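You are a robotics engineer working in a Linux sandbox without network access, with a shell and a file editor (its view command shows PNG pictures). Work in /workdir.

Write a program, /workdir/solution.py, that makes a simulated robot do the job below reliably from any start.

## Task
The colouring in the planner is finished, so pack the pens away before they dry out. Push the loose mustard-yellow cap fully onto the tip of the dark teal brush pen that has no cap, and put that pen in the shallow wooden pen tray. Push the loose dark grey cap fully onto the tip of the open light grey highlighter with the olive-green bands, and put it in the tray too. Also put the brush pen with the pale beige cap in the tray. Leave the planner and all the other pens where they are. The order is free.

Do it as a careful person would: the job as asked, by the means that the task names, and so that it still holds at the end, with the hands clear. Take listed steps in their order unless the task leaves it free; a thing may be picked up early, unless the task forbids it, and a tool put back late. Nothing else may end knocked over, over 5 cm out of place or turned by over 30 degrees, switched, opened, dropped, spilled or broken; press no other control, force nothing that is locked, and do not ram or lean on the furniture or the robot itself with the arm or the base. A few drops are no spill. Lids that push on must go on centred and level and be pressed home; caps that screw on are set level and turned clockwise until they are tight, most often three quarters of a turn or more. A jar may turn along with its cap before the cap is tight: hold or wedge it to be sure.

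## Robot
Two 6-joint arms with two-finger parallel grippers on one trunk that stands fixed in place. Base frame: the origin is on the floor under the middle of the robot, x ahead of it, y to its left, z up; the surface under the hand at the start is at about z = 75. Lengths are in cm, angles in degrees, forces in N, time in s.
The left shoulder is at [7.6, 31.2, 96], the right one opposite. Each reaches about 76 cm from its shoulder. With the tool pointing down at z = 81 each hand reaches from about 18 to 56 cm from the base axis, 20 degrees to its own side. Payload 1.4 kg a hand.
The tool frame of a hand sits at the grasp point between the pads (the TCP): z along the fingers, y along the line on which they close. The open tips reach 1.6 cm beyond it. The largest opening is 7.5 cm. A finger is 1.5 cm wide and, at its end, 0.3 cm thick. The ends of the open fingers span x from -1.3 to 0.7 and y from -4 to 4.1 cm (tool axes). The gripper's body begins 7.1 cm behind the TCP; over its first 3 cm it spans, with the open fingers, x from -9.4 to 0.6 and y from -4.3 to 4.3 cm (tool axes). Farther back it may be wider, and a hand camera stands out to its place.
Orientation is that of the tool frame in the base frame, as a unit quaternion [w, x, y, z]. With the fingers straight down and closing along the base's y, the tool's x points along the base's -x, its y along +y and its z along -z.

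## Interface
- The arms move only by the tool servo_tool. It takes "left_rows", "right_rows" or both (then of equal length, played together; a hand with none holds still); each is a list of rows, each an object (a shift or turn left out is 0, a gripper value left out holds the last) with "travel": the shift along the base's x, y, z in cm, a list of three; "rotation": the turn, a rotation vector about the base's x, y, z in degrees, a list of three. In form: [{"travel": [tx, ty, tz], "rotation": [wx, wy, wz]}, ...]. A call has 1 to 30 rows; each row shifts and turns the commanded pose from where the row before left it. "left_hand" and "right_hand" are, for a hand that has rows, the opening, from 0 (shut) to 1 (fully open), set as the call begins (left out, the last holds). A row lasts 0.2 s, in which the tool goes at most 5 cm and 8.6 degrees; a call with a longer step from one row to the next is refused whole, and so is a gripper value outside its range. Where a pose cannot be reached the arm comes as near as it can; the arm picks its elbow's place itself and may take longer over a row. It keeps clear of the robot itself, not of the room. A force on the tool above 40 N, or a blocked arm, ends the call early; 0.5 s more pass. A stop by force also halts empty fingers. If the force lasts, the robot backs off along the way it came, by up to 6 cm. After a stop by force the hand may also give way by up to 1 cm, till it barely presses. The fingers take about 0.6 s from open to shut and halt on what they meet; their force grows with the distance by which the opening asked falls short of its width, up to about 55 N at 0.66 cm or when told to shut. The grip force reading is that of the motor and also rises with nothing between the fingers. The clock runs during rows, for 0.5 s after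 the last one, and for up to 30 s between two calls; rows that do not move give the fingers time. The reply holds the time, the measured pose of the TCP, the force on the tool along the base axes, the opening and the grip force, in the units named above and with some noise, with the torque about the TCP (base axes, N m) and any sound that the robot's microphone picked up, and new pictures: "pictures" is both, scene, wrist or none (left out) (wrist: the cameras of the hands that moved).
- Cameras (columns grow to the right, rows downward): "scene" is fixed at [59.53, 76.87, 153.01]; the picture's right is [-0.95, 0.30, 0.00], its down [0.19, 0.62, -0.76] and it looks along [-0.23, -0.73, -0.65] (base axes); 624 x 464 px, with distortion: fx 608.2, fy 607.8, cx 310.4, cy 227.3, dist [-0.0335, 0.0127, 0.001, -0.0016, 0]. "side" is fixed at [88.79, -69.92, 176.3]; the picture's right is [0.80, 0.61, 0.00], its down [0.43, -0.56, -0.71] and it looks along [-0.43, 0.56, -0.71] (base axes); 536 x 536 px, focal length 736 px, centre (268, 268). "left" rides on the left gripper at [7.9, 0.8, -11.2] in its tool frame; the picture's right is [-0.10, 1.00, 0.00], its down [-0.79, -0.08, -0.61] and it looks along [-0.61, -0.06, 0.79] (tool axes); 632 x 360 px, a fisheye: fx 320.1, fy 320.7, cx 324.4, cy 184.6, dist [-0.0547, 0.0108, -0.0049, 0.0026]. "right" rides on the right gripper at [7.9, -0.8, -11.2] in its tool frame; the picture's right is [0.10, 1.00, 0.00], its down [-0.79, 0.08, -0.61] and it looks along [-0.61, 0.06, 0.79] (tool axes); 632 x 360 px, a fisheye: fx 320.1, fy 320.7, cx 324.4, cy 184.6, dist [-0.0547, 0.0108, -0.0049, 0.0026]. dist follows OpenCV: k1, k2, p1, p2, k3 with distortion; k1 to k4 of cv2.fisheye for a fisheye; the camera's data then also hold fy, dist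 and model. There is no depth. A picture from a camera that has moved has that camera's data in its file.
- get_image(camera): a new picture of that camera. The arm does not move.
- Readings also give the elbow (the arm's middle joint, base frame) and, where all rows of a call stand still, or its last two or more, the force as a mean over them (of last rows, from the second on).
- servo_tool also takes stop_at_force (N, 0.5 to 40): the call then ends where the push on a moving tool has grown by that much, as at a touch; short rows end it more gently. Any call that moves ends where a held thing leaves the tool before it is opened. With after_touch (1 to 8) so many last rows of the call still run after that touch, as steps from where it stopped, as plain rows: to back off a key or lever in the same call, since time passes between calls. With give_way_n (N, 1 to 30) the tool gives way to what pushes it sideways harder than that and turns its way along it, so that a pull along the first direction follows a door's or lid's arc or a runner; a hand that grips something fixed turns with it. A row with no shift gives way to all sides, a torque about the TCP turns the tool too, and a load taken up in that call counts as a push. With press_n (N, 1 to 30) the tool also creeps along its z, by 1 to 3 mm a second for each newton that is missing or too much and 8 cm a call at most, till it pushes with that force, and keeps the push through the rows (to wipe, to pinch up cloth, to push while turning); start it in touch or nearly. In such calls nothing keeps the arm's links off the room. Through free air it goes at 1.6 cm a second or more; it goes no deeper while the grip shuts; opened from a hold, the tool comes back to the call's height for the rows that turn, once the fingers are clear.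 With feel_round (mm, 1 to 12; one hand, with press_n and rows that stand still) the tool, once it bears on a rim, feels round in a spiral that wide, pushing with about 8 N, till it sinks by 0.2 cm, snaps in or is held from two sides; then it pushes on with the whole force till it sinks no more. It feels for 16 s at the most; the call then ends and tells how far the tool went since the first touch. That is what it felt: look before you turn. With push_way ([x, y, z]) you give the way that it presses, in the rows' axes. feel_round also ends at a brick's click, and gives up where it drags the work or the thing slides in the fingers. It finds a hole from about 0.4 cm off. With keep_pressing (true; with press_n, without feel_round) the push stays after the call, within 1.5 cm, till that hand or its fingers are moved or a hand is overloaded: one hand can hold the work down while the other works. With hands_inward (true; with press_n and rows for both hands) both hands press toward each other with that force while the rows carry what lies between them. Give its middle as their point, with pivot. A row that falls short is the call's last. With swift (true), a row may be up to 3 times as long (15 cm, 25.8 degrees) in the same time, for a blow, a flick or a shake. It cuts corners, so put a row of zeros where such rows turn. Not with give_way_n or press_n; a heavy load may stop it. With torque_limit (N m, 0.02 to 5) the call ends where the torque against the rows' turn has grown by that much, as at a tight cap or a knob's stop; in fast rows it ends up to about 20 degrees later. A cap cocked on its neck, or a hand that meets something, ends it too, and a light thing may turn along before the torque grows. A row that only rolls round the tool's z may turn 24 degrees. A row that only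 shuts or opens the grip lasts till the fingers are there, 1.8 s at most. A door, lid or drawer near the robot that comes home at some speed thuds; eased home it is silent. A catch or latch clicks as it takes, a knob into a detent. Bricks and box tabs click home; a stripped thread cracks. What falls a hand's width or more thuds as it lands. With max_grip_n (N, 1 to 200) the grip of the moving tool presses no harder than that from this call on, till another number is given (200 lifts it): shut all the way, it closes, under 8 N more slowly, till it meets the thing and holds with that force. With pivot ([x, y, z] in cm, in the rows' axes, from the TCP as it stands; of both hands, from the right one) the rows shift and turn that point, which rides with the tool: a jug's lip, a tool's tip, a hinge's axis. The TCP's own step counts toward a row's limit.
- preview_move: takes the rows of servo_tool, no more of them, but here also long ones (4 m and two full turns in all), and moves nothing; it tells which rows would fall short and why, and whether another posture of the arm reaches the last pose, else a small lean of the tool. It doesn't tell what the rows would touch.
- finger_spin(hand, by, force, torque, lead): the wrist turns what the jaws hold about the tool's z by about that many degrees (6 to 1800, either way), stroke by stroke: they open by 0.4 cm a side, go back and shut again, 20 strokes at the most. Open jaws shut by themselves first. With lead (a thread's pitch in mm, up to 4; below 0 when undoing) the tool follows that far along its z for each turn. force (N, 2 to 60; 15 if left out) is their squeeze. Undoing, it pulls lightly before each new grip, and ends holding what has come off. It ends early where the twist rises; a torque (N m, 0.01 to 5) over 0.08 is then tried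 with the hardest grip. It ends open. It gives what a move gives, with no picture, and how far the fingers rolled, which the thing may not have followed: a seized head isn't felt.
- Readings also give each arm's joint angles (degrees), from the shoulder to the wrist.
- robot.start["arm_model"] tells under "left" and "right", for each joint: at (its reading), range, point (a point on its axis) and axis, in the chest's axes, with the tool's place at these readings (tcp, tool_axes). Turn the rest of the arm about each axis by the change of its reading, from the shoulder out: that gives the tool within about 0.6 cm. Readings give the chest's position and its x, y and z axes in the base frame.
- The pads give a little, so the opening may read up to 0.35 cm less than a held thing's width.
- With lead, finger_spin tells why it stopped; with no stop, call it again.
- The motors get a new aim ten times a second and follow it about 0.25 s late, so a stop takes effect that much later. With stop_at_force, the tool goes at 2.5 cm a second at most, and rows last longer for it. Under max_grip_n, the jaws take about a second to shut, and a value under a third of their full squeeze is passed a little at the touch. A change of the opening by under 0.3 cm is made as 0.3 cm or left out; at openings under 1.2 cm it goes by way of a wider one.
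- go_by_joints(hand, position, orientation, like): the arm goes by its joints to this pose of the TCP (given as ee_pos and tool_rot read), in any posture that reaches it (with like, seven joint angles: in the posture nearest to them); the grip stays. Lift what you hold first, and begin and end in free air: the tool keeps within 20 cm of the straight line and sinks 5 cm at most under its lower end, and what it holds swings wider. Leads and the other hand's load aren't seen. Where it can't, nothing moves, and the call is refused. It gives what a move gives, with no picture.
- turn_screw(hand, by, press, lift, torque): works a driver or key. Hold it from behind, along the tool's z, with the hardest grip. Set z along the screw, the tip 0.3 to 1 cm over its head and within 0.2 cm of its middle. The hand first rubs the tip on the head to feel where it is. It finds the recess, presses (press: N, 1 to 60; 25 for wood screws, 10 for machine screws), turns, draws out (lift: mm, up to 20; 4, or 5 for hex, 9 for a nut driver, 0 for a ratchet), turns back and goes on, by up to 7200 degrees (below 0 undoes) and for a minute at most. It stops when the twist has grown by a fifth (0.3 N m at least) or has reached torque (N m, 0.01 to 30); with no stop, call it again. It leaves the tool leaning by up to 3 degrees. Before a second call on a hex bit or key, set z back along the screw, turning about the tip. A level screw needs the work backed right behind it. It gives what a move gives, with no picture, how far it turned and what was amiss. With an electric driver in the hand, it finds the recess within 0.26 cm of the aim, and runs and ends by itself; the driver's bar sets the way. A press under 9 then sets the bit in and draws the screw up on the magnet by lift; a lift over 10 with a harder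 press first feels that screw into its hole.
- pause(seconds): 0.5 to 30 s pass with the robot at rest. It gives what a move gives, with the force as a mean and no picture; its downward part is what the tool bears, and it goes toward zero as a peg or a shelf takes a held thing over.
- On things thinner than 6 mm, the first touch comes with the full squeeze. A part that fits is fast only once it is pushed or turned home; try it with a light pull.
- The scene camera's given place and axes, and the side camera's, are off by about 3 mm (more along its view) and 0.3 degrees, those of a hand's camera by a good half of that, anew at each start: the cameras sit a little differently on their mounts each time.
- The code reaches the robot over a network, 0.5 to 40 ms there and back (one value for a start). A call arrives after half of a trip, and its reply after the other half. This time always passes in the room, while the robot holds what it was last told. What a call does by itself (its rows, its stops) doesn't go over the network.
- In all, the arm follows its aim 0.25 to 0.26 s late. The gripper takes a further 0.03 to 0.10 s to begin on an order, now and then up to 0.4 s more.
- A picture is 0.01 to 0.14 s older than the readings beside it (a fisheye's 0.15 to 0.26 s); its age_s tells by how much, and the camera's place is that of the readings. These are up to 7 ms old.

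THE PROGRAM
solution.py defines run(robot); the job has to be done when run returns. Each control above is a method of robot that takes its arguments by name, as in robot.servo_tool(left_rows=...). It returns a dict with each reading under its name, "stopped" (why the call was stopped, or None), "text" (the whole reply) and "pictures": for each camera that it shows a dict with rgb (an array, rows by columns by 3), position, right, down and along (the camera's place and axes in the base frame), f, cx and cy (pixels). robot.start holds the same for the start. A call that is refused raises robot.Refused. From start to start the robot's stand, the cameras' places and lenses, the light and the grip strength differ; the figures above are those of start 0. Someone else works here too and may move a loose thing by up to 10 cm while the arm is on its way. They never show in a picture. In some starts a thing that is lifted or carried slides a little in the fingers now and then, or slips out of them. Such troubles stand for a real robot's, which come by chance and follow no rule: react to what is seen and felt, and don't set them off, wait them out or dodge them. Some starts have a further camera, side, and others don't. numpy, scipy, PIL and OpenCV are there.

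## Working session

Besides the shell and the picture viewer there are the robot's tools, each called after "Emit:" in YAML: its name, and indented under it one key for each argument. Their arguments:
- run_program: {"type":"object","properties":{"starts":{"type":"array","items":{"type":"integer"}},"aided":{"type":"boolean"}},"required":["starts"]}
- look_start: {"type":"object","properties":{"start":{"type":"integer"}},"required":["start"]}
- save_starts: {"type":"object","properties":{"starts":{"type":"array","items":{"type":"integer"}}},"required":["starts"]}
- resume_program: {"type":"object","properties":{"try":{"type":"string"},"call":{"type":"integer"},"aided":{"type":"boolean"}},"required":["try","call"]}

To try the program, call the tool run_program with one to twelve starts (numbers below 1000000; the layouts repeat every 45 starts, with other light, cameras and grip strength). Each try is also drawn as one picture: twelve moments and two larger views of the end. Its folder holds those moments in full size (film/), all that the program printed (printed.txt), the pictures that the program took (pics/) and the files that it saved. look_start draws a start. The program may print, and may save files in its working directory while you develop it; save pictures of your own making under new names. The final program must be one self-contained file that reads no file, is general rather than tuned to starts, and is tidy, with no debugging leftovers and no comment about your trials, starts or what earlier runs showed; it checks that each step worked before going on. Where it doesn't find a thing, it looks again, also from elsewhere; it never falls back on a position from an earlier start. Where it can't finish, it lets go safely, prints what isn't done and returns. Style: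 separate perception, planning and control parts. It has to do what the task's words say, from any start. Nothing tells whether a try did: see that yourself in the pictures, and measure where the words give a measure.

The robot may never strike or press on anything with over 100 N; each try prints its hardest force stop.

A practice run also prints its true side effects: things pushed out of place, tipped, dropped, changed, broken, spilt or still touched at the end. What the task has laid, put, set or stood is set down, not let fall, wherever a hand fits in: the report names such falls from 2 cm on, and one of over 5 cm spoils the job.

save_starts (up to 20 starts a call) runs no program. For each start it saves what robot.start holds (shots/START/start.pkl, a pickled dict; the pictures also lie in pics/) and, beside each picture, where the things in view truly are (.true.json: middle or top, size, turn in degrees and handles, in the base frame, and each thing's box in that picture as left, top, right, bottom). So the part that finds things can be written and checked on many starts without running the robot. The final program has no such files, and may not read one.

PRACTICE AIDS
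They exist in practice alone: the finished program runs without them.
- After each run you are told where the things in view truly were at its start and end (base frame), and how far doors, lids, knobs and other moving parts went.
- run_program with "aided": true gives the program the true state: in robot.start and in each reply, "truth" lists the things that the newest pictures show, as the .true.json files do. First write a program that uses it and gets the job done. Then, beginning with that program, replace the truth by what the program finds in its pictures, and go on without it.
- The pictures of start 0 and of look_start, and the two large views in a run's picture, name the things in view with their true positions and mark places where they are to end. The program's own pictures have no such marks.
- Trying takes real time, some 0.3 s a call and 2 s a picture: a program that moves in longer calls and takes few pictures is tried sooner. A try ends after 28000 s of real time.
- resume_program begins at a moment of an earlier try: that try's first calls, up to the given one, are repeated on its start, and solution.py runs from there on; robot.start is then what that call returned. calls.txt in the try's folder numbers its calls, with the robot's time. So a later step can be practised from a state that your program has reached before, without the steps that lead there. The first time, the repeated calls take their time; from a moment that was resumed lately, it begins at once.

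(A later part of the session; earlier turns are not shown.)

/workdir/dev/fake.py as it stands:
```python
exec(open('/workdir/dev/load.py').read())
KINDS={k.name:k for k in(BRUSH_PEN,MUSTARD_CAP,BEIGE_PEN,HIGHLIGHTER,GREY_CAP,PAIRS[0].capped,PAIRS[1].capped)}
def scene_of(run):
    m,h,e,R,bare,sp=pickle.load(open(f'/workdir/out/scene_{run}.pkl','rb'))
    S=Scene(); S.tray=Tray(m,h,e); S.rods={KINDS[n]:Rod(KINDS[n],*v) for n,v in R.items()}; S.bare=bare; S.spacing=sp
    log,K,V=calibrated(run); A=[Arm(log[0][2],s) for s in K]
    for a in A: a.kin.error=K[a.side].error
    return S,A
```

```bash
cd /workdir; cat src/f_job.py; cat dev/tail.py
```

```text
# ======================================================================
# The job
# ======================================================================

# The left hand's places for looking the table over, as (TCP, heading, roll, lean); the right hand's are mirrored.
SURVEY = (((25, 30, 97), 180, 0, 5), ((38, 26, 96), 180, 0, 0), ((33, 6, 95), 170, 0, 0),
          ((33, -14, 86), 30, -50, 0), ((34, 24, 89), 110, 0, 0), ((47, 22, 91), 175, 0, -15), ((34, 20, 89), 250, 0, 0))
SURVEY_SHIFTS = ((0, 0, 0), (-2, 5, -3), (1, 2, -5), (-1, 10, -2))
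ATTEMPTS = 4
ROUNDS = 2
OVERSHOOT = 0.5
HARDEST_PUSH = 24.0


class Handling:
    """Taking a thing and putting it down, each checked by sight and feel."""

    def __init__(self, rig, scene):
        self.rig, self.scene = rig, scene

    def hover(self, arm, held, place, rolls, opening=None):
        """Bring a hand over the pose in which its load is at a resting place.  Gives the hand's roll."""
        (cost,), (roll,) = reach(self.scene, arm.kin, held, place.as_array, rolls)
        if not np.isfinite(cost):
            raise Trouble(f"the {place.kind.name} is out of the {arm.side} hand's reach there")
        tcp, tool = resting_pose(self.scene, held, place, roll)
        self.rig.stand_by(self.rig.other(arm))
        self.rig.travel(arm, tcp + HOVER * UP, tool, opening)
        return roll

    def spot(self, arm, rod):
        """Look closely at a resting thing and note just where it is."""
        self.scene.rods.pop(rod.kind, None)
        rod, sureness = recognise(rod, self.rig.look(arm))
        if sureness < SURE:
            raise Trouble(f"the {rod.kind.name} does not show where it was")
        self.scene.rods[rod.kind] = rod
        return rod

    def take(self, hold):
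        rig, arm, held = self.rig, hold.arm, hold.held
        rod = self.scene.rods[held.kind]
        roll = self.hover(arm, held, rod, PICK_ROLLS, FULL_OPENING)
        room = self.scene.room(rod.at(held.pad_place), rod.kind)
        for height, opening in ((2.2, 5.0), (1.5, np.clip(2 * room - 1.3, 1.9, 3.2))):
            rod = self.spot(arm, rod)
            tcp, tool = resting_pose(self.scene, held, rod, roll)
            rig.glide(arm, tcp + height * UP, tool, tries=2, tolerance=0.15, opening=opening)
        if rod.standing:
            rig.glide(arm, tcp, tool, tries=2, tolerance=0.15)
        elif rig.touch(arm, tcp - OVERSHOOT * UP, tool)[2] > OVERSHOOT + 0.6:
            raise Trouble(f"the fingers do not get down beside the {rod.kind.name}")
        rig.set_fingers(arm, 0.0)
        arm.held = self.scene.rods.pop(rod.kind).in_hand(tcp, tool).centred
        rig.check_grips()
        rig.shift(arm, HOVER * UP)
        arm.sight_load(rig.look(arm)[0])

    def sight_place(self, arm, place):
        """Look at the load, and make sure that its place is still what it was."""
        view = self.rig.look(arm)[0]
        arm.sight_load(view)
        view.hide_balls(arm.load.spine(25), np.full(25, 0.9))
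        if self.scene.tray.inside(place.middle) > 0 and not self.scene.tray_stays(view):
            raise Trouble("the tray does not show where it was")
        if not is_bare(view, place):
            raise Trouble(f"the place for the {place.kind.name} is not free")

    def tuck(self, arm, place, roll):
        """Dip one end of a pen that only just fits into the tray, and slide it up to the wall,
        so that the other end is sure to clear the rim.  Gives the place that the pen is then over."""
        def pose(end, shift):
            return holding_pose(arm.held, dipped(place, end, shift), roll)

        end = max((1, -1), key=lambda end: arm.kin.margin(arm.kin.joints(*pose(end, 0))))
        tcp, tool = pose(end, -0.7)
        self.rig.glide(arm, tcp + 1.2 * UP, tool)
        for shift in (-0.7, 0.5):
            self.rig.touch(arm, *pose(end, shift))
        return Rod(place.kind, place.at(-0.45 * end), place.way)

    def put(self, arm, place):
        rig = self.rig
        roll = self.hover(arm, arm.held, place, PUT_ROLLS)
        for height in (2.2, 1.7):
            self.sight_place(arm, place)
            tcp, tool = resting_pose(self.scene, arm.held, place, roll)
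            rig.glide(arm, tcp + height * UP, tool, tries=2, tolerance=0.12)
        if 0 < self.scene.tray.inside(place.middle) and place.kind.length > 2 * Tray.INNER[0] - 2:
            place = self.tuck(arm, place, roll)
            tcp, tool = resting_pose(self.scene, arm.held, place, roll)
        if rig.touch(arm, tcp - OVERSHOOT * UP, tool)[2] > OVERSHOOT + 0.65:
            raise Trouble(f"the {place.kind.name} does not go down")
        rig.let_go(arm, 0.8)
        self.scene.rods[place.kind] = place
        rig.shift(arm, HOVER * UP)
        rig.set_fingers(arm, FULL_OPENING)
        self.spot(arm, place)


class Capping:
    """Pushing the cap in one hand onto the pen in the other; the pen's hand ends with the capped pen."""

    def __init__(self, rig, arms, pair, meeting):
        self.rig, self.arms, self.pair, self.meeting = rig, arms, pair, meeting
        self.pen_arm, self.cap_arm = arms
        pen_tcp, cap_tcp = (meeting.pose(arm.held, role)[0] for role, arm in enumerate(arms))
        self.span = (cap_tcp - pen_tcp) @ meeting.way

    @property
    def overlap(self):
        """How far the pen's tip is inside the cap."""
        pen, cap = self.pen_arm.load, self.cap_arm.load
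        return (pen.front - cap.front) @ pen.way

    @property
    def miss(self):
        """How far the cap's mouth is off the pen's axis."""
        pen, cap = self.pen_arm.load, self.cap_arm.load
        return norm(np.cross(cap.front - pen.front, pen.way))

    def sight(self):
        """Note where both cameras show the pen and the cap.  Gives whether they do so plainly."""
        views, depth, plain = self.rig.look(*self.arms), self.overlap, True
        for arm, own, other, covered in zip(self.arms, views, views[::-1], (depth + 0.45, 0.0)):
            if depth < -0.3:
                arm.sight_load(own)
            fit = fit_facing(arm.held, own, other, covered)
            if fit.support > 0.4 and fit.lengths[0] > 0.5:
                arm.held = fit.rod.in_hand(*arm.pose)
            plain &= fit.support > 0.5 and fit.lengths.min() > 0.3
        return plain

    def cap_pose(self, gap):
        """The pose of the cap's hand with the mouth on the pen's axis, this far before its tip."""
        pen = self.pen_arm.load
        self.meeting = Meeting(pen.front, pen.way, self.meeting.rolls)
        return self.meeting.pose(self.cap_arm.held, 1, gap)

    def line_up(self):
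        """Bring the cap close before the tip, as true as the cameras tell."""
        for gap in (1.4, 0.65, 0.55, 0.45):
            self.rig.glide(self.cap_arm, *self.cap_pose(gap), tries=3, tolerance=0.2 * gap)
            if self.sight() and gap < 1 and self.miss < 0.25:
                return

    def slide_to(self, depth):
        """Slide the cap this far over the pen; where its rim catches, draw it back a little and try again."""
        for _ in range(4):
            self.rig.touch(self.cap_arm, *self.cap_pose(-depth))
            if self.overlap > min(depth - 0.5, self.pair.depth - 1.2):
                return True
            self.rig.touch(self.cap_arm, *self.cap_pose(0.45 - self.overlap))
        return False

    def thread(self):
        """Slide the cap over the pen's tip in short steps.  Gives whether the tip went in."""
        for gap, tries in ((0.3, 3), (0.0, 2), (-0.35, 1), (-0.75, 1)):
            for _ in range(tries):
                (self.rig.glide if gap > 0 else self.rig.touch)(self.cap_arm, *self.cap_pose(gap))
                if self.miss < 0.14:
                    break
        self.sight()
        if self.miss > 0.42 or self.overlap < 0.3:
            return False
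        depths = np.arange(self.pair.depth - 0.2, 1.0, -0.7)[::-1]
        return all(map(self.slide_to, depths)) and self.miss < 0.42

    def aims(self, rest, force):
        """The arms' aims with which they push toward each other from their postures at rest."""
        return [q + arm.kin.strain(q, force * self.meeting.push(role), self.meeting.tip)
                for role, (arm, q) in enumerate(zip(self.arms, rest))]

    def bearable(self, rest, force):
        """Whether both arms can push with this force."""
        return all(arm.kin.margin(aim) > 0 and norm(arm.kin.pose(aim)[0] - arm.kin.pose(q)[0]) < MOST_LAG
                   for arm, q, aim in zip(self.arms, rest, self.aims(rest, force)))

    def press(self, rest, force, pace=1.0):
        """Let the hands push toward each other with a force, or pull if it is below 0."""
        self.rig.play({arm: [aim] for arm, aim in zip(self.arms, self.aims(rest, force))}, pace)
        self.rig.check_grips()

    def seat(self):
        """Push harder and harder till the cap snaps home, then try it with a light pull.  Gives whether it is fast."""
        tcp, tool = self.cap_arm.pose
        rest = self.pen_arm.q, self.cap_arm.kin.joints(tcp + (self.pair.depth - self.overlap) * self.meeting.push(1), tool)
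        most = max(force for force in np.arange(0, HARDEST_PUSH + 0.1, 0.5) if self.bearable(rest, force))
        self.rig.heard = []
        try:
            for force in np.r_[3, 7, np.arange(10, most, 2), most]:
                self.press(rest, force)
                if self.rig.heard or (force > 5 and self.overlap < self.pair.depth - 0.5):
                    break
            self.press(rest, force / 2)
        finally:
            self.press(rest, 0.0)
        if "snap" not in self.rig.heard:
            return False
        before = self.overlap
        self.press(rest, -2.5)
        parted = before - self.overlap
        self.press(rest, 0.0)
        return parted < 0.7 and "pop" not in self.rig.heard

    def part(self, gap):
        """Draw the cap's hand straight back along the pen, to about this gap."""
        for _ in range(3):
            way = self.pen_arm.load.way if self.pen_arm.held else self.meeting.way
            short = self.span + gap - (self.cap_arm.pose[0] - self.pen_arm.pose[0]) @ way
            if short > 0.5:
                self.rig.shift(self.cap_arm, short * way)

    def carry_out(self):
        rig, pen_arm, cap_arm = self.rig, self.pen_arm, self.cap_arm
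        taken, planned = [arm.held for arm in self.arms], self.meeting
        for role, arm in enumerate(self.arms):
            rig.travel(arm, *planned.pose(arm.held, role, role * STAND_OFF))
        try:
            self.sight()
            rig.glide(pen_arm, *planned.pose(pen_arm.held, 0), tries=2, tolerance=0.3)
            for _ in range(4):
                self.line_up()
                if self.thread() and self.seat():
                    break
                self.part(1.4)
            else:
                raise Trouble(f"the {self.pair.cap.name} does not go on")
        except Trouble:
            self.part(STAND_OFF)
            raise
        finally:
            for arm, held in zip(self.arms, taken):
                if arm.held:
                    arm.held = Rod(held.kind, held.at(held.pad_place - arm.held.pad_place), held.way)
        pen_arm.held = Rod(self.pair.capped, pen_arm.held.at(self.pair.depth - self.pair.cap.length), pen_arm.held.way)
        rig.let_go(cap_arm, 2.0)
        rig.shift(cap_arm, -3.5 * cap_arm.pose[1][:, 2])


class Job:
    """What to do next, by what is known of the table and what the hands hold."""

    def __init__(self, robot):
        self.scene = Scene()
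        self.rig = Rig(robot, self.scene)
        self.handling = Handling(self.rig, self.scene)
        self.surveys, self.setbacks, self.calibrated, self.stale = 0, 0, False, True
        self.capped, self.chance = set(), np.random.default_rng(0)

    @property
    def free_arms(self):
        return [arm for arm in self.rig.arms if not arm.held]

    def holder(self, kind):
        return next((arm for arm in self.rig.arms if arm.held and arm.held.kind is kind), None)

    def scatter(self, costs):
        """Costs with some chance added after setbacks, so that a plan that fails is not tried for ever."""
        return costs + self.setbacks * self.chance.random(np.shape(costs))

    def survey(self):
        """Look the table over with the empty hands, each time from other places."""
        shift, views = SURVEY_SHIFTS[self.surveys % len(SURVEY_SHIFTS)], []
        self.surveys += 1
        for arm in self.free_arms:
            self.rig.stand_by(self.rig.other(arm))
            for tcp, heading, roll, lean in SURVEY:
                tool = hand_axes(direction(heading * arm.sign), roll * arm.sign, lean)
                self.rig.travel(arm, np.add(tcp, shift) * [1, arm.sign, 1], tool, FULL_OPENING)
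                views += self.rig.look(arm)
        if not self.calibrated:
            self.calibrated = calibrate(views) > 300
            if not self.calibrated:
                raise Trouble("the hands' views of the table do not agree")
        kinds = [BEIGE_PEN]
        for pair in PAIRS:
            kinds += [pair.capped] if pair in self.capped else [pair.pen, pair.cap]
        if views:
            self.scene.update(TableMap(views), [kind for kind in kinds if not self.holder(kind)])
        if self.scene.tray is None:
            raise Trouble("the tray is not found")

    def routes(self, kind):
        if kind not in self.scene.rods:
            raise Trouble(f"the {kind.name} is not found")
        return Routes(self.scene, self.free_arms, self.scene.rods[kind], self.scatter)

    def put_aside(self, arm, places=None, costs=None):
        """Put a hand's load down at the cheapest of these places, or else at a free one near by."""
        if places is None:
            places, costs = staging_places(self.scene, arm.load, arm.held.way[2] > 0.65)
        costs = self.scatter(costs + reach(self.scene, arm.kin, arm.held, places, PUT_ROLLS)[0])
        if not np.isfinite(costs.min(initial=np.inf)):
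            raise Trouble(f"there is no place to put the {arm.held.kind.name} down")
        self.handling.put(arm, places.pick(costs.argmin()))

    def advance(self, step):
        if not np.isfinite(step.cost):
            raise Trouble(f"the {step.hold.held.kind.name} cannot be reached")
        self.handling.take(step.hold)
        if step.places is not None:
            self.put_aside(step.hold.arm, step.places, step.onward)

    def cap(self, pair):
        """One step toward a capped pen."""
        arms = self.holder(pair.pen), self.holder(pair.cap)
        unsuited = [arm for arm in self.rig.arms if arm.held and not np.isfinite(capping_cost(arm.held, pair))]
        if unsuited:
            return self.put_aside(unsuited[0])
        if all(arms):
            self.rig.stand_by(arms[1])
            meeting = plan_meeting(self.scene, arms, pair, self.scatter)
            if meeting is None or self.setbacks % 4 == 3:
                self.setbacks += 1
                return self.put_aside(self.chance.choice(arms))
            try:
                return Capping(self.rig, arms, pair, meeting).carry_out()
            finally:
                if self.holder(pair.capped):
                    self.capped.add(pair)
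        missing = [kind for kind in (pair.cap, pair.pen) if not self.holder(kind)]
        if any(arms) and missing[0] not in self.scene.rods:
            self.stale = True
            return self.put_aside(arms[0] or arms[1])
        routes = [self.routes(kind) for kind in missing]
        options = [[route.best(lambda hold: capping_cost(hold.held, pair) if hold.arm is arm else np.inf)
                    for route, arm in zip(routes, order)] for order in (self.free_arms, self.free_arms[::-1])]
        steps = min(options, key=lambda steps: sum(step.cost for step in steps))
        if any(arms) and not np.isfinite(steps[0].cost):
            return self.put_aside(arms[0] or arms[1])
        self.advance(min(steps, key=lambda step: step.places is None))

    def pack(self, kind):
        """One step toward a capped pen in the tray."""
        strays = [arm for arm in self.rig.arms if arm.held and arm.held.kind is not kind]
        if strays:
            return self.put_aside(strays[0])
        arm, (places, costs) = self.holder(kind), tray_places(self.scene, kind)

        def packing_cost(hold):
            return (reach(self.scene, hold.arm.kin, hold.held, places, PUT_ROLLS)[0] + costs).min()

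        if arm is None:
            self.advance(self.routes(kind).best(packing_cost))
        elif np.isfinite(packing_cost(Hold(arm, arm.held, 0))):
            self.put_aside(arm, places, costs)
        else:
            self.put_aside(arm)

    def persist(self, done, step=None):
        """Take steps till something is done, looking the table over anew after each trouble."""
        self.setbacks = 0
        for _ in range(4 * ATTEMPTS):
            try:
                if self.stale:
                    self.rig.recover()
                    self.survey()
                    self.stale = False
                if done():
                    return
                step()
            except Trouble as trouble:
                print(f"Trouble: {trouble}.")
                self.stale, self.setbacks = True, self.setbacks + 1
                if self.setbacks >= ATTEMPTS:
                    return

    def undone(self):
        """What is left to do, in words."""
        left = [f"the {pair.cap.name} is not on its pen" for pair in PAIRS if pair not in self.capped]
        pens = [pair.capped for pair in PAIRS] + [BEIGE_PEN]
        return left + [f"the {kind.name} is not seen in the tray" for kind in pens if not self.scene.packed(kind)]

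    def work(self):
        """Cap and pack the pens, then empty the hands and look the result over."""
        for pair in PAIRS:
            self.persist(lambda: pair in self.capped, lambda: self.cap(pair))
            if pair in self.capped:
                self.persist(lambda: self.scene.packed(pair.capped), lambda: self.pack(pair.capped))
        self.persist(lambda: self.scene.packed(BEIGE_PEN), lambda: self.pack(BEIGE_PEN))
        for arm in self.rig.arms:
            self.persist(lambda: not arm.held, lambda: self.put_aside(arm))
        self.stale = True
        self.persist(lambda: True)

    def withdraw(self):
        """Let go of anything still held, just above the table, and take the hands clear."""
        for arm in self.rig.arms:
            try:
                if arm.held:
                    self.rig.shift(arm, (TABLE_Z - lowest(*arm.pose, arm.held, arm.opening)) * UP)
                    self.rig.let_go(arm, 1.0)
                    self.rig.shift(arm, HOVER * UP)
                self.rig.stand_by(arm)
            except Trouble as trouble:
                print(f"Trouble: {trouble}.")


def run(robot):
    job = Job(robot)
    for _ in range(ROUNDS):
        job.work()
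        if not job.undone():
            break
    job.withdraw()
    print("Not done: " + "; ".join(job.undone()) + "." if job.undone() else "All three pens lie capped in the tray.")


# ---------------- development only
import pickle, time, traceback
np.set_printoptions(suppress=True, linewidth=200, precision=2)
VERBOSE = 2
_NAMES = {"open brush pen": "ochre brush pen", "mustard cap": "ochre pen cap", "open highlighter": "olive highlighter", "grey cap": "olive highlighter cap",
          "beige-capped pen": "sand brush pen", "capped highlighter": "olive highlighter", "capped brush pen": "ochre brush pen"}
class Rec:
    def __init__(s, robot): s.r = robot; s.start = robot.start; s.log = [('start', {}, robot.start)]; s.Refused = robot.Refused; s.notes = []
    def __getattr__(s, n):
        f = getattr(s.r, n)
        def g(**k):
            o = f(**k); s.log.append((n, k, o))
            m = [l for l in o['text'].split('\n') if not l.startswith(('left_', 'right_', 'chest', 'time', 'left joints', 'right joints', 'truth', 'Picture', 'picture'))]
            if n == 'servo_tool' and (o.get('stopped') or o.get('heard') or 'reach' in o['text']): say('MSG', o.get('stopped'), o.get('heard'), str(m)[:300])
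            return o
        return g
def say(*a, loud=False):
    line = f"[{len(REC.log)-1} t{REC.log[-1][2].get('time', 0):.0f}] " + ' '.join(str(x) for x in a)
    REC.notes.append(line)
    if loud: print(line)
def _truth(name):
    for t in REC.log[-1][2].get('truth', []):
        if t['name'] == _NAMES.get(name, name) and 'centre' in t: return np.array(t['centre']), t.get('yaw'), t.get('tilt')
def _fmt(r): return f"{r.kind.name} mid {r.middle} hd {heading_of(r.way):.1f} rise {np.degrees(np.arcsin(r.way[2])):.1f}"
def _wrap(cls, name, after=None, before=None):
    f = getattr(cls, name) if cls else globals()[name]
    def g(*a, **k):
        if before: before(*a, **k)
        r = f(*a, **k)
        if after: after(r, *a, **k)
        return r
    if cls: setattr(cls, name, g)
    else: globals()[name] = g
def _snap(tag, job):
    STATES.append((len(REC.log) - 1, tag, pickle.dumps(dict(err=[a.kin.error for a in job.rig.arms], aim=[a.aim for a in job.rig.arms],
        held=[a.held and (a.held.kind.name, a.held.front, a.held.way) for a in job.rig.arms], tray=job.scene.tray and (job.scene.tray.middle, job.scene.tray.heading, job.scene.tray.edge),
        rods={k.name: (r.front, r.way) for k, r in job.scene.rods.items()}, bare=np.packbits(job.scene.bare), capped=[p in job.capped for p in PAIRS]))))
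STATES = []
_wrap(Job, '__init__', after=lambda r, job, robot: globals().__setitem__('JOB', job))
_wrap(Job, 'cap', before=lambda job, p: _snap('cap', job)); _wrap(Job, 'pack', before=lambda job, p: _snap('pack', job))
_wrap(Rig, 'look', after=lambda r, *a: _snap('look', JOB))
_wrap(None, 'calibrate', after=lambda r, v: say('calibrated', r))
_wrap(Job, 'survey', after=lambda r, job: say('survey', job.scene.tray, *['\n      ' + _fmt(x) for x in job.scene.rods.values()]))
_wrap(Handling, 'take', before=lambda s, h: say('TAKE', h.held.kind.name, h.arm.side, f'back {h.held.pad_place:.1f} way', h.held.way), after=lambda r, s, h: say(' width', h.arm.opening))
_wrap(Handling, 'put', before=lambda s, a, p: say('PUT', a.side, _fmt(p)))
_wrap(Capping, 'carry_out', before=lambda s: say('MEET', s.pen_arm.side, s.meeting.tip, heading_of(s.meeting.way).round(), s.meeting.way[2].round(2), np.array(s.meeting.rolls)), after=lambda r, s: say('CAPPED'))
_wrap(None, 'recognise', after=lambda r, rod, v: len(v) == 1 and say(' spot', _fmt(r[0]), f'sure {r[1]:.2f}', 'moved', r[0].middle - rod.middle, 'T', _truth(rod.kind.name)))
_wrap(None, 'fit_held', after=lambda f, h, v: say(' load', _fmt(f.rod), f'sup {f.support:.2f}', f.lengths, f.anchors, f'back {h.pad_place:.2f}>{f.rod.in_hand(v.tcp, v.tool).pad_place:.2f}', 'T', _truth(f.rod.kind.name)))
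_wrap(None, 'fit_facing', after=lambda f, h, v, o, c: say(' face', _fmt(f.rod), f'sup {f.support:.2f}', f.lengths, 'moved', f.rod.in_hand(v.tcp, v.tool).at(1) - h.at(1), f.rod.in_hand(v.tcp, v.tool).way, 'T', _truth(f.rod.kind.name)))
def _gap(a): p, c = a[0].load, a[1].load; return f'gap {(c.front - p.front) @ p.way:.2f} miss {norm(np.cross(c.front - p.front, p.way)):.2f} skew {angle_between(p.way, -c.way):.1f}'
_wrap(Capping, 'sight', after=lambda r, s: say(' SIGHT', r, _gap(s.arms)))
_wrap(Capping, 'thread', after=lambda r, s: say(' THREADED', r, _gap(s.arms)))
_wrap(Capping, 'cap_pose', before=lambda s, g: VERBOSE > 1 and say(f'   to {g:.2f} from', _gap(s.arms)))
_wrap(Capping, 'seat', after=lambda r, s: say(' SEATED', r))
_wrap(Handling, 'tuck', after=lambda r, s, *a: say(' tucked', _fmt(r)))
_wrap(Rig, 'glide', after=lambda r, s, a, *x, **k: VERBOSE > 1 and say('   glide', a.side, r))
_wrap(Capping, 'press', after=lambda r, s, rest, f, *a: say(f'  press {f:.1f}', _gap(s.arms), s.rig.heard, 'strain', *[np.abs(x.aim - x.q).max().round(1) for x in s.arms], 'lag', *[norm(x.kin.pose(x.aim)[0] - x.pose[0]).round(1) for x in s.arms]))
_wrap(Trouble, '__init__', before=lambda s, t: say('TROUBLE', t))
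ROUNDS = 1
_run = run
def run(robot):
    global REC
    REC = Rec(robot); t = time.process_time()
    try: _run(REC)
    except Exception: say(traceback.format_exc(), loud=True)
    finally:
        say('end cpu', round(time.process_time() - t), loud=True)
        open('notes.txt', 'w').write('\n'.join(REC.notes) + '\n'); pickle.dump(REC.log, open('log.pkl', 'wb')); pickle.dump(STATES, open('states.pkl', 'wb'))
```

```bash
cd /workdir; cat dev/replay.py dev/t47.py dev/v6.py dev/n.sh dev/build.sh; ls runs | tail -30; du -sh runs; df -h /workdir | tail -1
```

```text
exec(open('/workdir/dev/fake.py').read())
class Stub:
    Refused=RuntimeError
    def __init__(s,start): s.start=start
    def servo_tool(s,**k): return s.reply
_cache={}
def load_run(run):
    if run not in _cache:
        _cache.clear(); d=glob.glob(f'/workdir/runs/{run}*')[0]
        _cache[run]=pickle.load(open(d+'/log.pkl','rb')),pickle.load(open(d+'/states.pkl','rb'))
    return _cache[run]
def job_at(run,n):
    log,states=load_run(run); st=pickle.loads([s for s in states if s[0]<=n][-1][2])
    stub=Stub(log[0][2]); J=Job(stub); stub.reply=log[n][2]; J.rig.read(stub.reply); S=J.scene
    for a,e,aim,h in zip(J.rig.arms,st['err'],st['aim'],st['held']):
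        a.kin.error=e; a.aim=aim; a.held=h and Rod(KINDS[h[0]],h[1],h[2])
    if st['tray']: S.tray=Tray(*st['tray'])
    S.rods={KINDS[k]:Rod(KINDS[k],*v) for k,v in st['rods'].items()}
    S.bare=np.unpackbits(st['bare'])[:S.bare.size].reshape(S.bare.shape)>0; S.spacing=ndimage.distance_transform_edt(S.bare)*S.plan.step
    J.capped={p for p,c in zip(PAIRS,st['capped']) if c}
    arms=[a for a in J.rig.arms if a.side in stub.reply.get('pictures',{})]
    J.rig.check_grips=lambda:None
    return J,(J.rig.look(*arms) if arms else [])
def show(v,rods=(),k=1,centre=None,size=None,mask=True):
    im=v.rgb[...,::-1].copy()
    if mask: im[...,2]=np.where(v.clear>0,im[...,2],np.minimum(im[...,2].astype(int)+50,255))
    im=cv2.resize(im,None,fx=k,fy=k,interpolation=cv2.INTER_CUBIC)
    for r in rods: draw_rod(im,v,r,(0,255,0),k)
    if centre is not None:
        c=(v.project(centre)*k).astype(int); im=np.pad(im,((size[1],size[1]),(size[0],size[0]),(0,0)))
        im=im[c[1]+size[1]//2:c[1]+size[1]*3//2,c[0]+size[0]//2:c[0]+size[0]*3//2]
    return np.ascontiguousarray(im)
def survey_views(run,n):
    import re
    log,states=load_run(run); notes=open(glob.glob(f'/workdir/runs/{run}*')[0]+'/notes.txt').read()
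    looks=[s[0] for s in states if s[1]=='look' and s[0]<=n]; marks=[int(x) for x in re.findall(r'\[(\d+) t\d+\] (?:survey| spot| load| face|TROUBLE)',notes)]
    last=max([m for m in marks if m<n],default=0); later=[s[0] for s in states if s[0]>=n and s[1]!='look']+[states[-1][0]]
    J,_=job_at(run,later[0]); V=[]
    for l in looks:
        if l>last:
            for v in job_at(run,l)[1]: v.kin.error=[a for a in J.rig.arms if a.side==v.kin.side][0].kin.error; v.place(); v.n=l; V.append(v)
    return J,V
def surveys_of(run):
    import re
    return sorted({int(x) for x in re.findall(r'\[(\d+) t\d+\] survey',open(glob.glob(f'/workdir/runs/{run}*')[0]+'/notes.txt').read())})
def fmt(r): return f"{r.middle} hd {heading_of(r.way):.0f} rise {np.degrees(np.arcsin(r.way[2])):.0f}"
exec(open('/workdir/dev/replay.py').read())
for spec in sys.argv[2:]:
  run,ns=spec.split(':')
  for n in map(int,ns.split(',')):
    J,V=survey_views(run,n); T=TableMap(V); tray=J.scene.tray; print('==',run,n,len(V))
    for name in sys.argv[1].split(','):
        kind=[k for k in KINDS.values() if name in k.name][0]; allowed=T.on_table&~tray.taken(T.plan.xy)
        for g in T.lying(kind,allowed)+(T.standing(kind,allowed) if kind is GREY_CAP else []):
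            fit=fit_resting(g,V,False); r,s=recognise(g,V)
            parts=[]
            for a,b,c in kind.colours:
                t,seen=blend(V,r.along(np.linspace(a,b,7))); parts.append(f'{c} {shade(t,c).mean():.2f}'+('' if seen.all() else '?'))
            print(name,'guess',fmt(g),'-> ',fmt(r),f'sup {fit.support:.2f} anch {fit.anchors} sure {s:.2f}',*parts)
# zooms on a true thing: v6.py NAME run:n,n ...
exec(open('/workdir/dev/replay.py').read())
ims=[]; name=sys.argv[1]; k=int(os.environ.get('K',4))
for spec in sys.argv[2:]:
    run,ns=spec.split(':'); log,_=load_run(run)
    for n in map(int,ns.split(',')):
        J,V=job_at(run,n); t=truth(log[n][2],name)
        for v in V:
            if t is None or not v.sees(v.project(np.array([t["centre"]])))[0]: print("unseen",n); continue
            im=show(v,(),k,np.array(t['centre']),(320,240),False); cv2.putText(im,f"{n} {v.kin.side} yaw {t.get('yaw')}",(2,14),0,.5,(255,255,255),1); ims.append(im)
while len(ims)%4: ims.append(ims[0]*0)
cv2.imwrite('/workdir/out/a.png',np.vstack([np.hstack(ims[i:i+4]) for i in range(0,len(ims),4)]))
#!/bin/bash
# n.sh RUN from to [pattern to drop]
awk -v a=$2 -v b=$3 '{ if (match($0,/^\[[0-9]+/)) n=substr($0,2,RLENGTH-1)+0; if (n>=a && n<=b) print }' /workdir/runs/$1*/notes.txt | grep -vE "${4:-zzzz}" | sed -E 's/\(array\(//; s/np.float64//g; s/ +/ /g' | cut -c1-${W:-200}
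#!/bin/bash
cd /workdir; cat src/[a-f]_*.py "$@" > solution.py; python3 -m pyflakes solution.py 2>/dev/null | head; python3 -c "import ast;ast.parse(open('solution.py').read())"; wc -l solution.py
013_start0
014_start0
014_start1
014_start2
014_start3
015_start0
015_start1
015_start2
015_start3
015_start8
015_start9
016_start0
016_start1
017_start0
018_start0
018_start1
018_start10
018_start3
018_start8
018_start9
019_start10
019_start11
019_start12
019_start13
019_start14
019_start15
019_start16
019_start17
019_start18
019_start19
3.6G	runs
/dev/vda        252G  5.2G   76G   7% /
```

```bash
cd /workdir; cat dev/fake.py | head -60; python3 dev/t47.py "grey cap,open brush" 019_start10:89,131 2>&1 | cut -c1-220
```

```text
exec(open('/workdir/dev/load.py').read())
KINDS={k.name:k for k in(BRUSH_PEN,MUSTARD_CAP,BEIGE_PEN,HIGHLIGHTER,GREY_CAP,PAIRS[0].capped,PAIRS[1].capped)}
def scene_of(run):
    m,h,e,R,bare,sp=pickle.load(open(f'/workdir/out/scene_{run}.pkl','rb'))
    S=Scene(); S.tray=Tray(m,h,e); S.rods={KINDS[n]:Rod(KINDS[n],*v) for n,v in R.items()}; S.bare=bare; S.spacing=sp
    log,K,V=calibrated(run); A=[Arm(log[0][2],s) for s in K]
    for a in A: a.kin.error=K[a.side].error
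    return S,A
== 019_start10 89 7
grey cap guess [ 12.32 -50.65  75.6 ] hd 51 rise 0 ->  [ 12.35 -50.63  75.59] hd 51 rise -0 sup 0.00 anch 1 sure 0.00 dark 1.00 warm 1.00 warm 1.00
grey cap guess [ 12.31 -50.63  75.6 ] hd 95 rise 0 ->  [ 12.31 -50.63  75.6 ] hd 95 rise 0 sup 0.00 anch 0 sure 0.00 dark 1.00 warm 1.00 warm 0.54
grey cap guess [ 12.16 -49.87  75.6 ] hd 143 rise 0 ->  [ 11.67 -49.55  75.59] hd 143 rise 0 sup 0.00 anch 1 sure 0.00 dark 1.00 warm 1.00 warm 1.00
grey cap guess [ 12.4  -50.58  75.6 ] hd -123 rise 0 ->  [ 12.55 -50.39  75.52] hd -123 rise 0 sup 0.00 anch 1 sure 0.00 dark 1.00 warm 1.00 warm 1.00
grey cap guess [ 12.3  -50.86  75.6 ] hd -83 rise 0 ->  [ 12.3  -50.86  75.6 ] hd -83 rise 0 sup 0.00 anch 0 sure 0.00 dark 1.00 warm 0.67 warm 1.00
grey cap guess [ 12.38 -49.76  75.6 ] hd -69 rise 0 ->  [ 12.06 -49.3   75.54] hd -70 rise -0 sup 0.00 anch 1 sure 0.00 dark 1.00 warm 1.00 warm 1.00
grey cap guess [ 38.2 -23.7  76.8] hd 0 rise -90 ->  [ 38.96 -23.37  76.8 ] hd 0 rise -90 sup 0.10 anch 2 sure 0.00 dark 0.08 warm 0.91 warm 1.00
grey cap guess [ 41.1 -47.6  76.8] hd 0 rise -90 ->  [ 41.1 -47.6  76.8] hd 0 rise -90 sup 0.00 anch 0 sure 0.00 dark 0.23 warm 1.00 warm 0.22
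grey cap guess [54.87 36.6  76.8 ] hd 0 rise -90 ->  [58.33 42.63 76.81] hd 0 rise -90 sup 0.00 anch 4 sure 0.00 dark 0.00? warm 1.00? warm 1.00?
grey cap guess [33.4 23.2 76.8] hd 0 rise -90 ->  [33.91 22.73 76.8 ] hd 0 rise -90 sup 0.05 anch 1 sure 0.00 dark 0.04 warm 1.00 warm 1.00
open brush guess [ 56.23 -32.95  75.6 ] hd -116 rise 0 ->  [ 56.69 -32.34  75.44] hd -115 rise -2 sup 0.96 anch 3 sure 0.00 teal 1.00 teal 0.68 teal 1.00 wood 1.00 warm 1.00 warm 1.00
open brush guess [ 57.   -31.22  75.6 ] hd 65 rise 0 ->  [ 57.14 -31.32  75.47] hd 66 rise 2 sup 0.93 anch 3 sure 0.66 teal 1.00 teal 1.00 teal 0.71 wood 0.71 warm 1.00 warm 1.00
open brush guess [51.45 16.22 75.6 ] hd 158 rise 0 ->  [51.55 16.9  75.29] hd 160 rise 2 sup 0.70 anch 2 sure 0.00 teal 0.78 teal 0.67 teal 1.00 wood 0.03 warm 1.00 warm 1.00
open brush guess [42.3  20.75 75.6 ] hd -2 rise 0 ->  [43.94 21.59 75.22] hd 2 rise -1 sup 0.74 anch 2 sure 0.14 teal 1.00 teal 1.00 teal 0.19 wood 1.00 warm 1.00 warm 1.00
open brush guess [41.85 20.7  75.6 ] hd 179 rise 0 ->  [42.94 21.53 75.26] hd -178 rise 1 sup 0.61 anch 2 sure 0.00 teal 1.00 teal 0.21 teal 1.00 wood 1.00 warm 1.00 warm 1.00
== 019_start10 131 14
grey cap guess [ 12.16 -50.48  75.6 ] hd 84 rise 0 ->  [ 12.16 -50.48  75.6 ] hd 84 rise 0 sup 0.00 anch 0 sure 0.00 dark 1.00 warm 1.00 warm 0.01
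grey cap guess [ 12.15 -50.68  75.6 ] hd -99 rise 0 ->  [ 12.15 -50.68  75.6 ] hd -99 rise 0 sup 0.00 anch 0 sure 0.00 dark 1.00 warm 0.02 warm 1.00
grey cap guess [ 12.12 -48.86  75.6 ] hd 110 rise 0 ->  [ 12.12 -48.86  75.6 ] hd 110 rise 0 sup 0.00 anch 0 sure 0.00 dark 1.00 warm 1.00 warm 1.00
grey cap guess [ 12.19 -48.52  75.6 ] hd -74 rise 0 ->  [ 12.19 -48.52  75.6 ] hd -74 rise 0 sup 0.00 anch 0 sure 0.00 dark 1.00 warm 0.92 warm 1.00
grey cap guess [ 12.17 -48.5   75.6 ] hd -108 rise 0 ->  [ 12.17 -48.5   75.6 ] hd -108 rise 0 sup 0.00 anch 0 sure 0.00 dark 1.00 warm 1.00 warm 1.00
grey cap guess [ 12.21 -48.08  75.6 ] hd 78 rise 0 ->  [ 12.21 -48.08  75.6 ] hd 78 rise 0 sup 0.00 anch 0 sure 0.00 dark 1.00 warm 1.00 warm 1.00
grey cap guess [ 38.68 -24.12  76.8 ] hd 0 rise -90 ->  [ 38.98 -24.09  76.8 ] hd 0 rise -90 sup 0.29 anch 7 sure 0.00 dark 0.83 warm 0.60 warm 1.00
grey cap guess [47.48 18.92 76.8 ] hd 0 rise -90 ->  [46.64 18.74 76.8 ] hd 0 rise -90 sup 0.21 anch 5 sure 0.00 dark 0.55 warm 0.41 warm 1.00
grey cap guess [33.6 28.4 76.8] hd 0 rise -90 ->  [33.93 27.98 76.8 ] hd 0 rise -90 sup 0.23 anch 7 sure 0.00 dark 0.24 warm 0.66 warm 1.00
grey cap guess [55.04 39.72 76.8 ] hd 0 rise -90 ->  [55.42 40.53 76.8 ] hd 0 rise -90 sup 0.00 anch 1 sure 0.00 dark 0.44 warm 1.00 warm 0.48
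grey cap guess [47.6 21.6 76.8] hd 0 rise -90 ->  [48.73 21.1  76.8 ] hd 0 rise -90 sup 0.20 anch 4 sure 0.00 dark 0.20 warm 0.48 warm 1.00
grey cap guess [ 41.5 -47.2  76.8] hd 0 rise -90 ->  [ 40.56 -49.76  76.8 ] hd 0 rise -90 sup 0.00 anch 0 sure 0.00 dark 0.00 warm 1.00 warm 1.00
open brush guess [42.61 21.06 75.6 ] hd -179 rise 0 ->  [42.93 21.08 75.52] hd -179 rise -0 sup 0.68 anch 7 sure 0.00 teal 1.00 teal 1.00 teal 1.00 wood 1.00 warm 1.00 warm 1.00
open brush guess [43.84 21.06 75.6 ] hd 1 rise 0 ->  [43.93 21.1  75.5 ] hd 1 rise -0 sup 0.72 anch 10 sure 0.72 teal 1.00 teal 1.00 teal 1.00 wood 1.00 warm 1.00 warm 1.00
open brush guess [ 56.26 -33.02  75.6 ] hd -116 rise 0 ->  [ 56.46 -33.72  75.12] hd -113 rise -3 sup 0.81 anch 5 sure 0.81 teal 1.00 teal 1.00 teal 0.86 wood 1.00 warm 1.00 warm 1.00
open brush guess [51.49 16.48 75.6 ] hd 159 rise 0 ->  [51.47 16.66 75.4 ] hd 157 rise 0 sup 0.91 anch 8 sure 0.02 teal 1.00 teal 1.00 teal 1.00 wood 0.02 warm 1.00 warm 1.00
open brush guess [ 56.82 -31.41  75.6 ] hd 66 rise 0 ->  [ 56.87 -32.81  75.14] hd 68 rise 3 sup 0.80 anch 6 sure 0.00 teal 1.00 teal 0.71 teal 1.00 wood 0.00 warm 1.00 warm 1.00
open brush guess [46.45 18.58 75.6 ] hd -18 rise 0 ->  [46.54 18.76 75.45] hd -23 rise -0 sup 0.56 anch 0 sure 0.00 teal 1.00 teal 0.33 teal 1.00 wood 0.00 warm 0.00 warm 1.00
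```

```bash
cd /workdir; K=5 python3 dev/v6.py "olive highlighter cap" 019_start13:94,96,121,144; W=160 dev/n.sh 019_start13 60 150 'glide|   to'
```

```text
[63 t151] load grey cap mid [ 40.3 -35.72 81.14] hd 71.5 rise -89.8 sup 1.00 [1.6] 1 back 2.90>2.93 T [ 40. , -35.9, 81.1]), -90.0, 0)
[63 t151] width 0.99
[63 t151] TAKE open highlighter left back 4.3 way [1. 0. 0.]
[66 t162] spot open highlighter mid [ 32.02 -11.94 76.05] hd -160.0 rise -0.0 sure 1.00 moved [-0.1 -0.05 0. ] T [ 32. , -11.8, 76.1]), -70.0, 90)
[69 t167] spot open highlighter mid [ 32.08 -11.94 76.05] hd -160.0 rise -0.0 sure 0.98 moved [ 0.07 -0. 0. ] T [ 32. , -11.8, 76.1]), -70.0, 90)
[74 t176] load open highlighter mid [ 32.17 -12.15 79.97] hd -160.0 rise -0.0 sup 1.00 [1.8] 2 back 4.30>4.29 T [ 32.1, -12. , 79.9]), -70.0, 90)
[74 t176] width 0.98
[74 t176] MEET left [34. 18. 82.] -75.0 0.26 [-30. -60.]
[76 t186] MSG stopped in row 8 (right hand): the held thing left the tool; the commanded pose is now the measured one None ['stopped in row 8 (right hand): the 
[76 t186] TROUBLE a move was cut short: stopped in row 8 (right hand): the held thing left the tool; the commanded pose is now the measured one
[92 t225] survey Tray(middle=array([32.95, -5.08]), heading=(-0.10397660439764222), edge=(-2.300000000000035)) 
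 beige-capped pen mid [58.04 10.82 75.5 ] hd -23.9 rise -0.0 
 open brush pen mid [49.13 15.91 75.5 ] hd -0.0 rise -0.0 
 grey cap mid [ 35.86 -36.36 75.55] hd -26.3 rise 0.0 
 mustard cap mid [37.52 22.89 75.61] hd 4.0 rise -0.0
[92 t225] TAKE grey cap right back 1.8 way [-1. -0. -0.]
[94 t233] spot grey cap mid [ 36. -36.44 75.55] hd -26.0 rise -0.0 sure 1.00 moved [ 0.14 -0.08 -0. ] T [ 35.8, -36.2, 75.5]), 62.0, 91)
[96 t236] spot grey cap mid [ 36.04 -36.34 75.55] hd -25.8 rise -0.0 sure 1.00 moved [ 0.04 0.11 -0. ] T [ 35.8, -36.2, 75.5]), 62.0, 91)
[102 t246] load grey cap mid [ 35.91 -36.19 79.9 ] hd -26.0 rise 0.3 sup 1.00 [0.4] 2 back 1.80>1.47 T [ 35.8, -36.1, 79.6]), 64.0, 90)
[102 t246] width 1.17
[102 t246] PUT right grey cap mid [ 36. -36. 75.55] hd 80.0 rise 0.0
[104 t252] load grey cap mid [ 35.78 -36.12 79.63] hd 79.3 rise -0.0 sup 1.00 [0.4] 2 back 1.80>1.68 T [ 35.7, -36. , 79.3]), 169.0, 90)
[107 t256] load grey cap mid [ 35.87 -36.06 77.74] hd 79.8 rise 0.0 sup 1.00 [0.4] 2 back 1.80>1.69 T [ 35.9, -35.9, 77.5]), 170.0, 90)
[110 t261] MSG stopped in row 5 (right hand): the force on the tool passed its limit at 40 N (the readings are from after the stop); the commanded pose is now t
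[110 t261] TROUBLE a move was cut short: stopped in row 5 (right hand): the force on the tool passed its limit at 40 N (the readings are from after the stop); t
[111 t264] survey Tray(middle=array([32.95, -5.08]), heading=(-0.10397660439764222), edge=(-2.300000000000035)) 
 beige-capped pen mid [58.04 10.82 75.5 ] hd -23.9 rise -0.0 
 open brush pen mid [49.13 15.91 75.5 ] hd -0.0 rise -0.0 
 mustard cap mid [37.52 22.89 75.61] hd 4.0 rise -0.0
[111 t264] PUT right grey cap mid [ 36. -36. 75.55] hd -20.0 rise 0.0
[113 t270] load grey cap mid [ 35.59 -35.72 79.91] hd -19.7 rise 0.0 sup 1.00 [0.4] 2 back 1.80>1.45 T [ 35.6, -35.6, 79.6]), 70.0, 90)
[115 t273] load grey cap mid [ 35.71 -35.81 77.77] hd -20.2 rise -0.1 sup 1.00 [0.4] 2 back 1.80>1.47 T [ 35.6, -35.7, 77.5]), 70.0, 90)
[121 t283] spot grey cap mid [ 35.83 -35.83 75.55] hd -19.5 rise -0.0 sure 1.00 moved [-0.17 0.17 -0. ] T [ 35.7, -35.7, 75.5]), 70.0, 91)
[121 t283] TAKE grey cap right back 1.8 way [-0.98 -0. 0.21]
[123 t287] spot grey cap mid [ 35.94 -35.74 75.55] hd -18.8 rise -0.0 sure 1.00 moved [ 0.1 0.09 -0. ] T [ 35.7, -35.7, 75.5]), 70.0, 91)
[125 t290] spot grey cap mid [ 35.92 -35.82 75.55] hd -18.5 rise -0.0 sure 1.00 moved [-0.01 -0.08 -0. ] T [ 35.7, -35.7, 75.5]), 70.0, 91)
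[130 t299] load grey cap mid [ 35.76 -35.7 79.9 ] hd -18.1 rise 0.1 sup 1.00 [0.2] 2 back 1.83>1.88 T [ 35.6, -35.6, 79.7]), 72.0, 91)
[130 t299] width 1.13
[130 t299] PUT right grey cap mid [ 38. -34. 75.55] hd -100.0 rise 0.0
[132 t304] load grey cap mid [ 37.91 -34.09 79.83] hd -99.8 rise -0.3 sup 1.00 [0.2] 1 back 1.83>1.89 T [ 37.8, -33.9, 79.6]), -10.0, 91)
[135 t309] load grey cap mid [ 37.94 -34.07 77.78] hd -100.1 rise 0.0 sup 1.00 [0.2] 1 back 1.83>1.86 T [ 37.8, -33.9, 77.5]), -11.0, 91)
[141 t320] spot grey cap mid [ 38.12 -34.21 75.55] hd -98.3 rise -0.0 sure 1.00 moved [ 0.12 -0.21 -0. ] T [ 38. , -33.8, 75.5]), -10.0, 91)
[141 t320] TAKE grey cap right back 2.8 way [0.98 0. 0.21]
[144 t328] spot grey cap mid [ 38.09 -33.93 75.55] hd -99.8 rise -0.0 sure 0.86 moved [-0.03 0.28 -0. ] T [ 38. , -33.8, 75.5]), -10.0, 91)
[146 t331] spot grey cap mid [ 38.08 -34.02 75.55] hd -98.3 rise -0.0 sure 0.86 moved [-0.02 -0.09 0. ] T [ 38. , -33.8, 75.5]), -10.0, 91)
```

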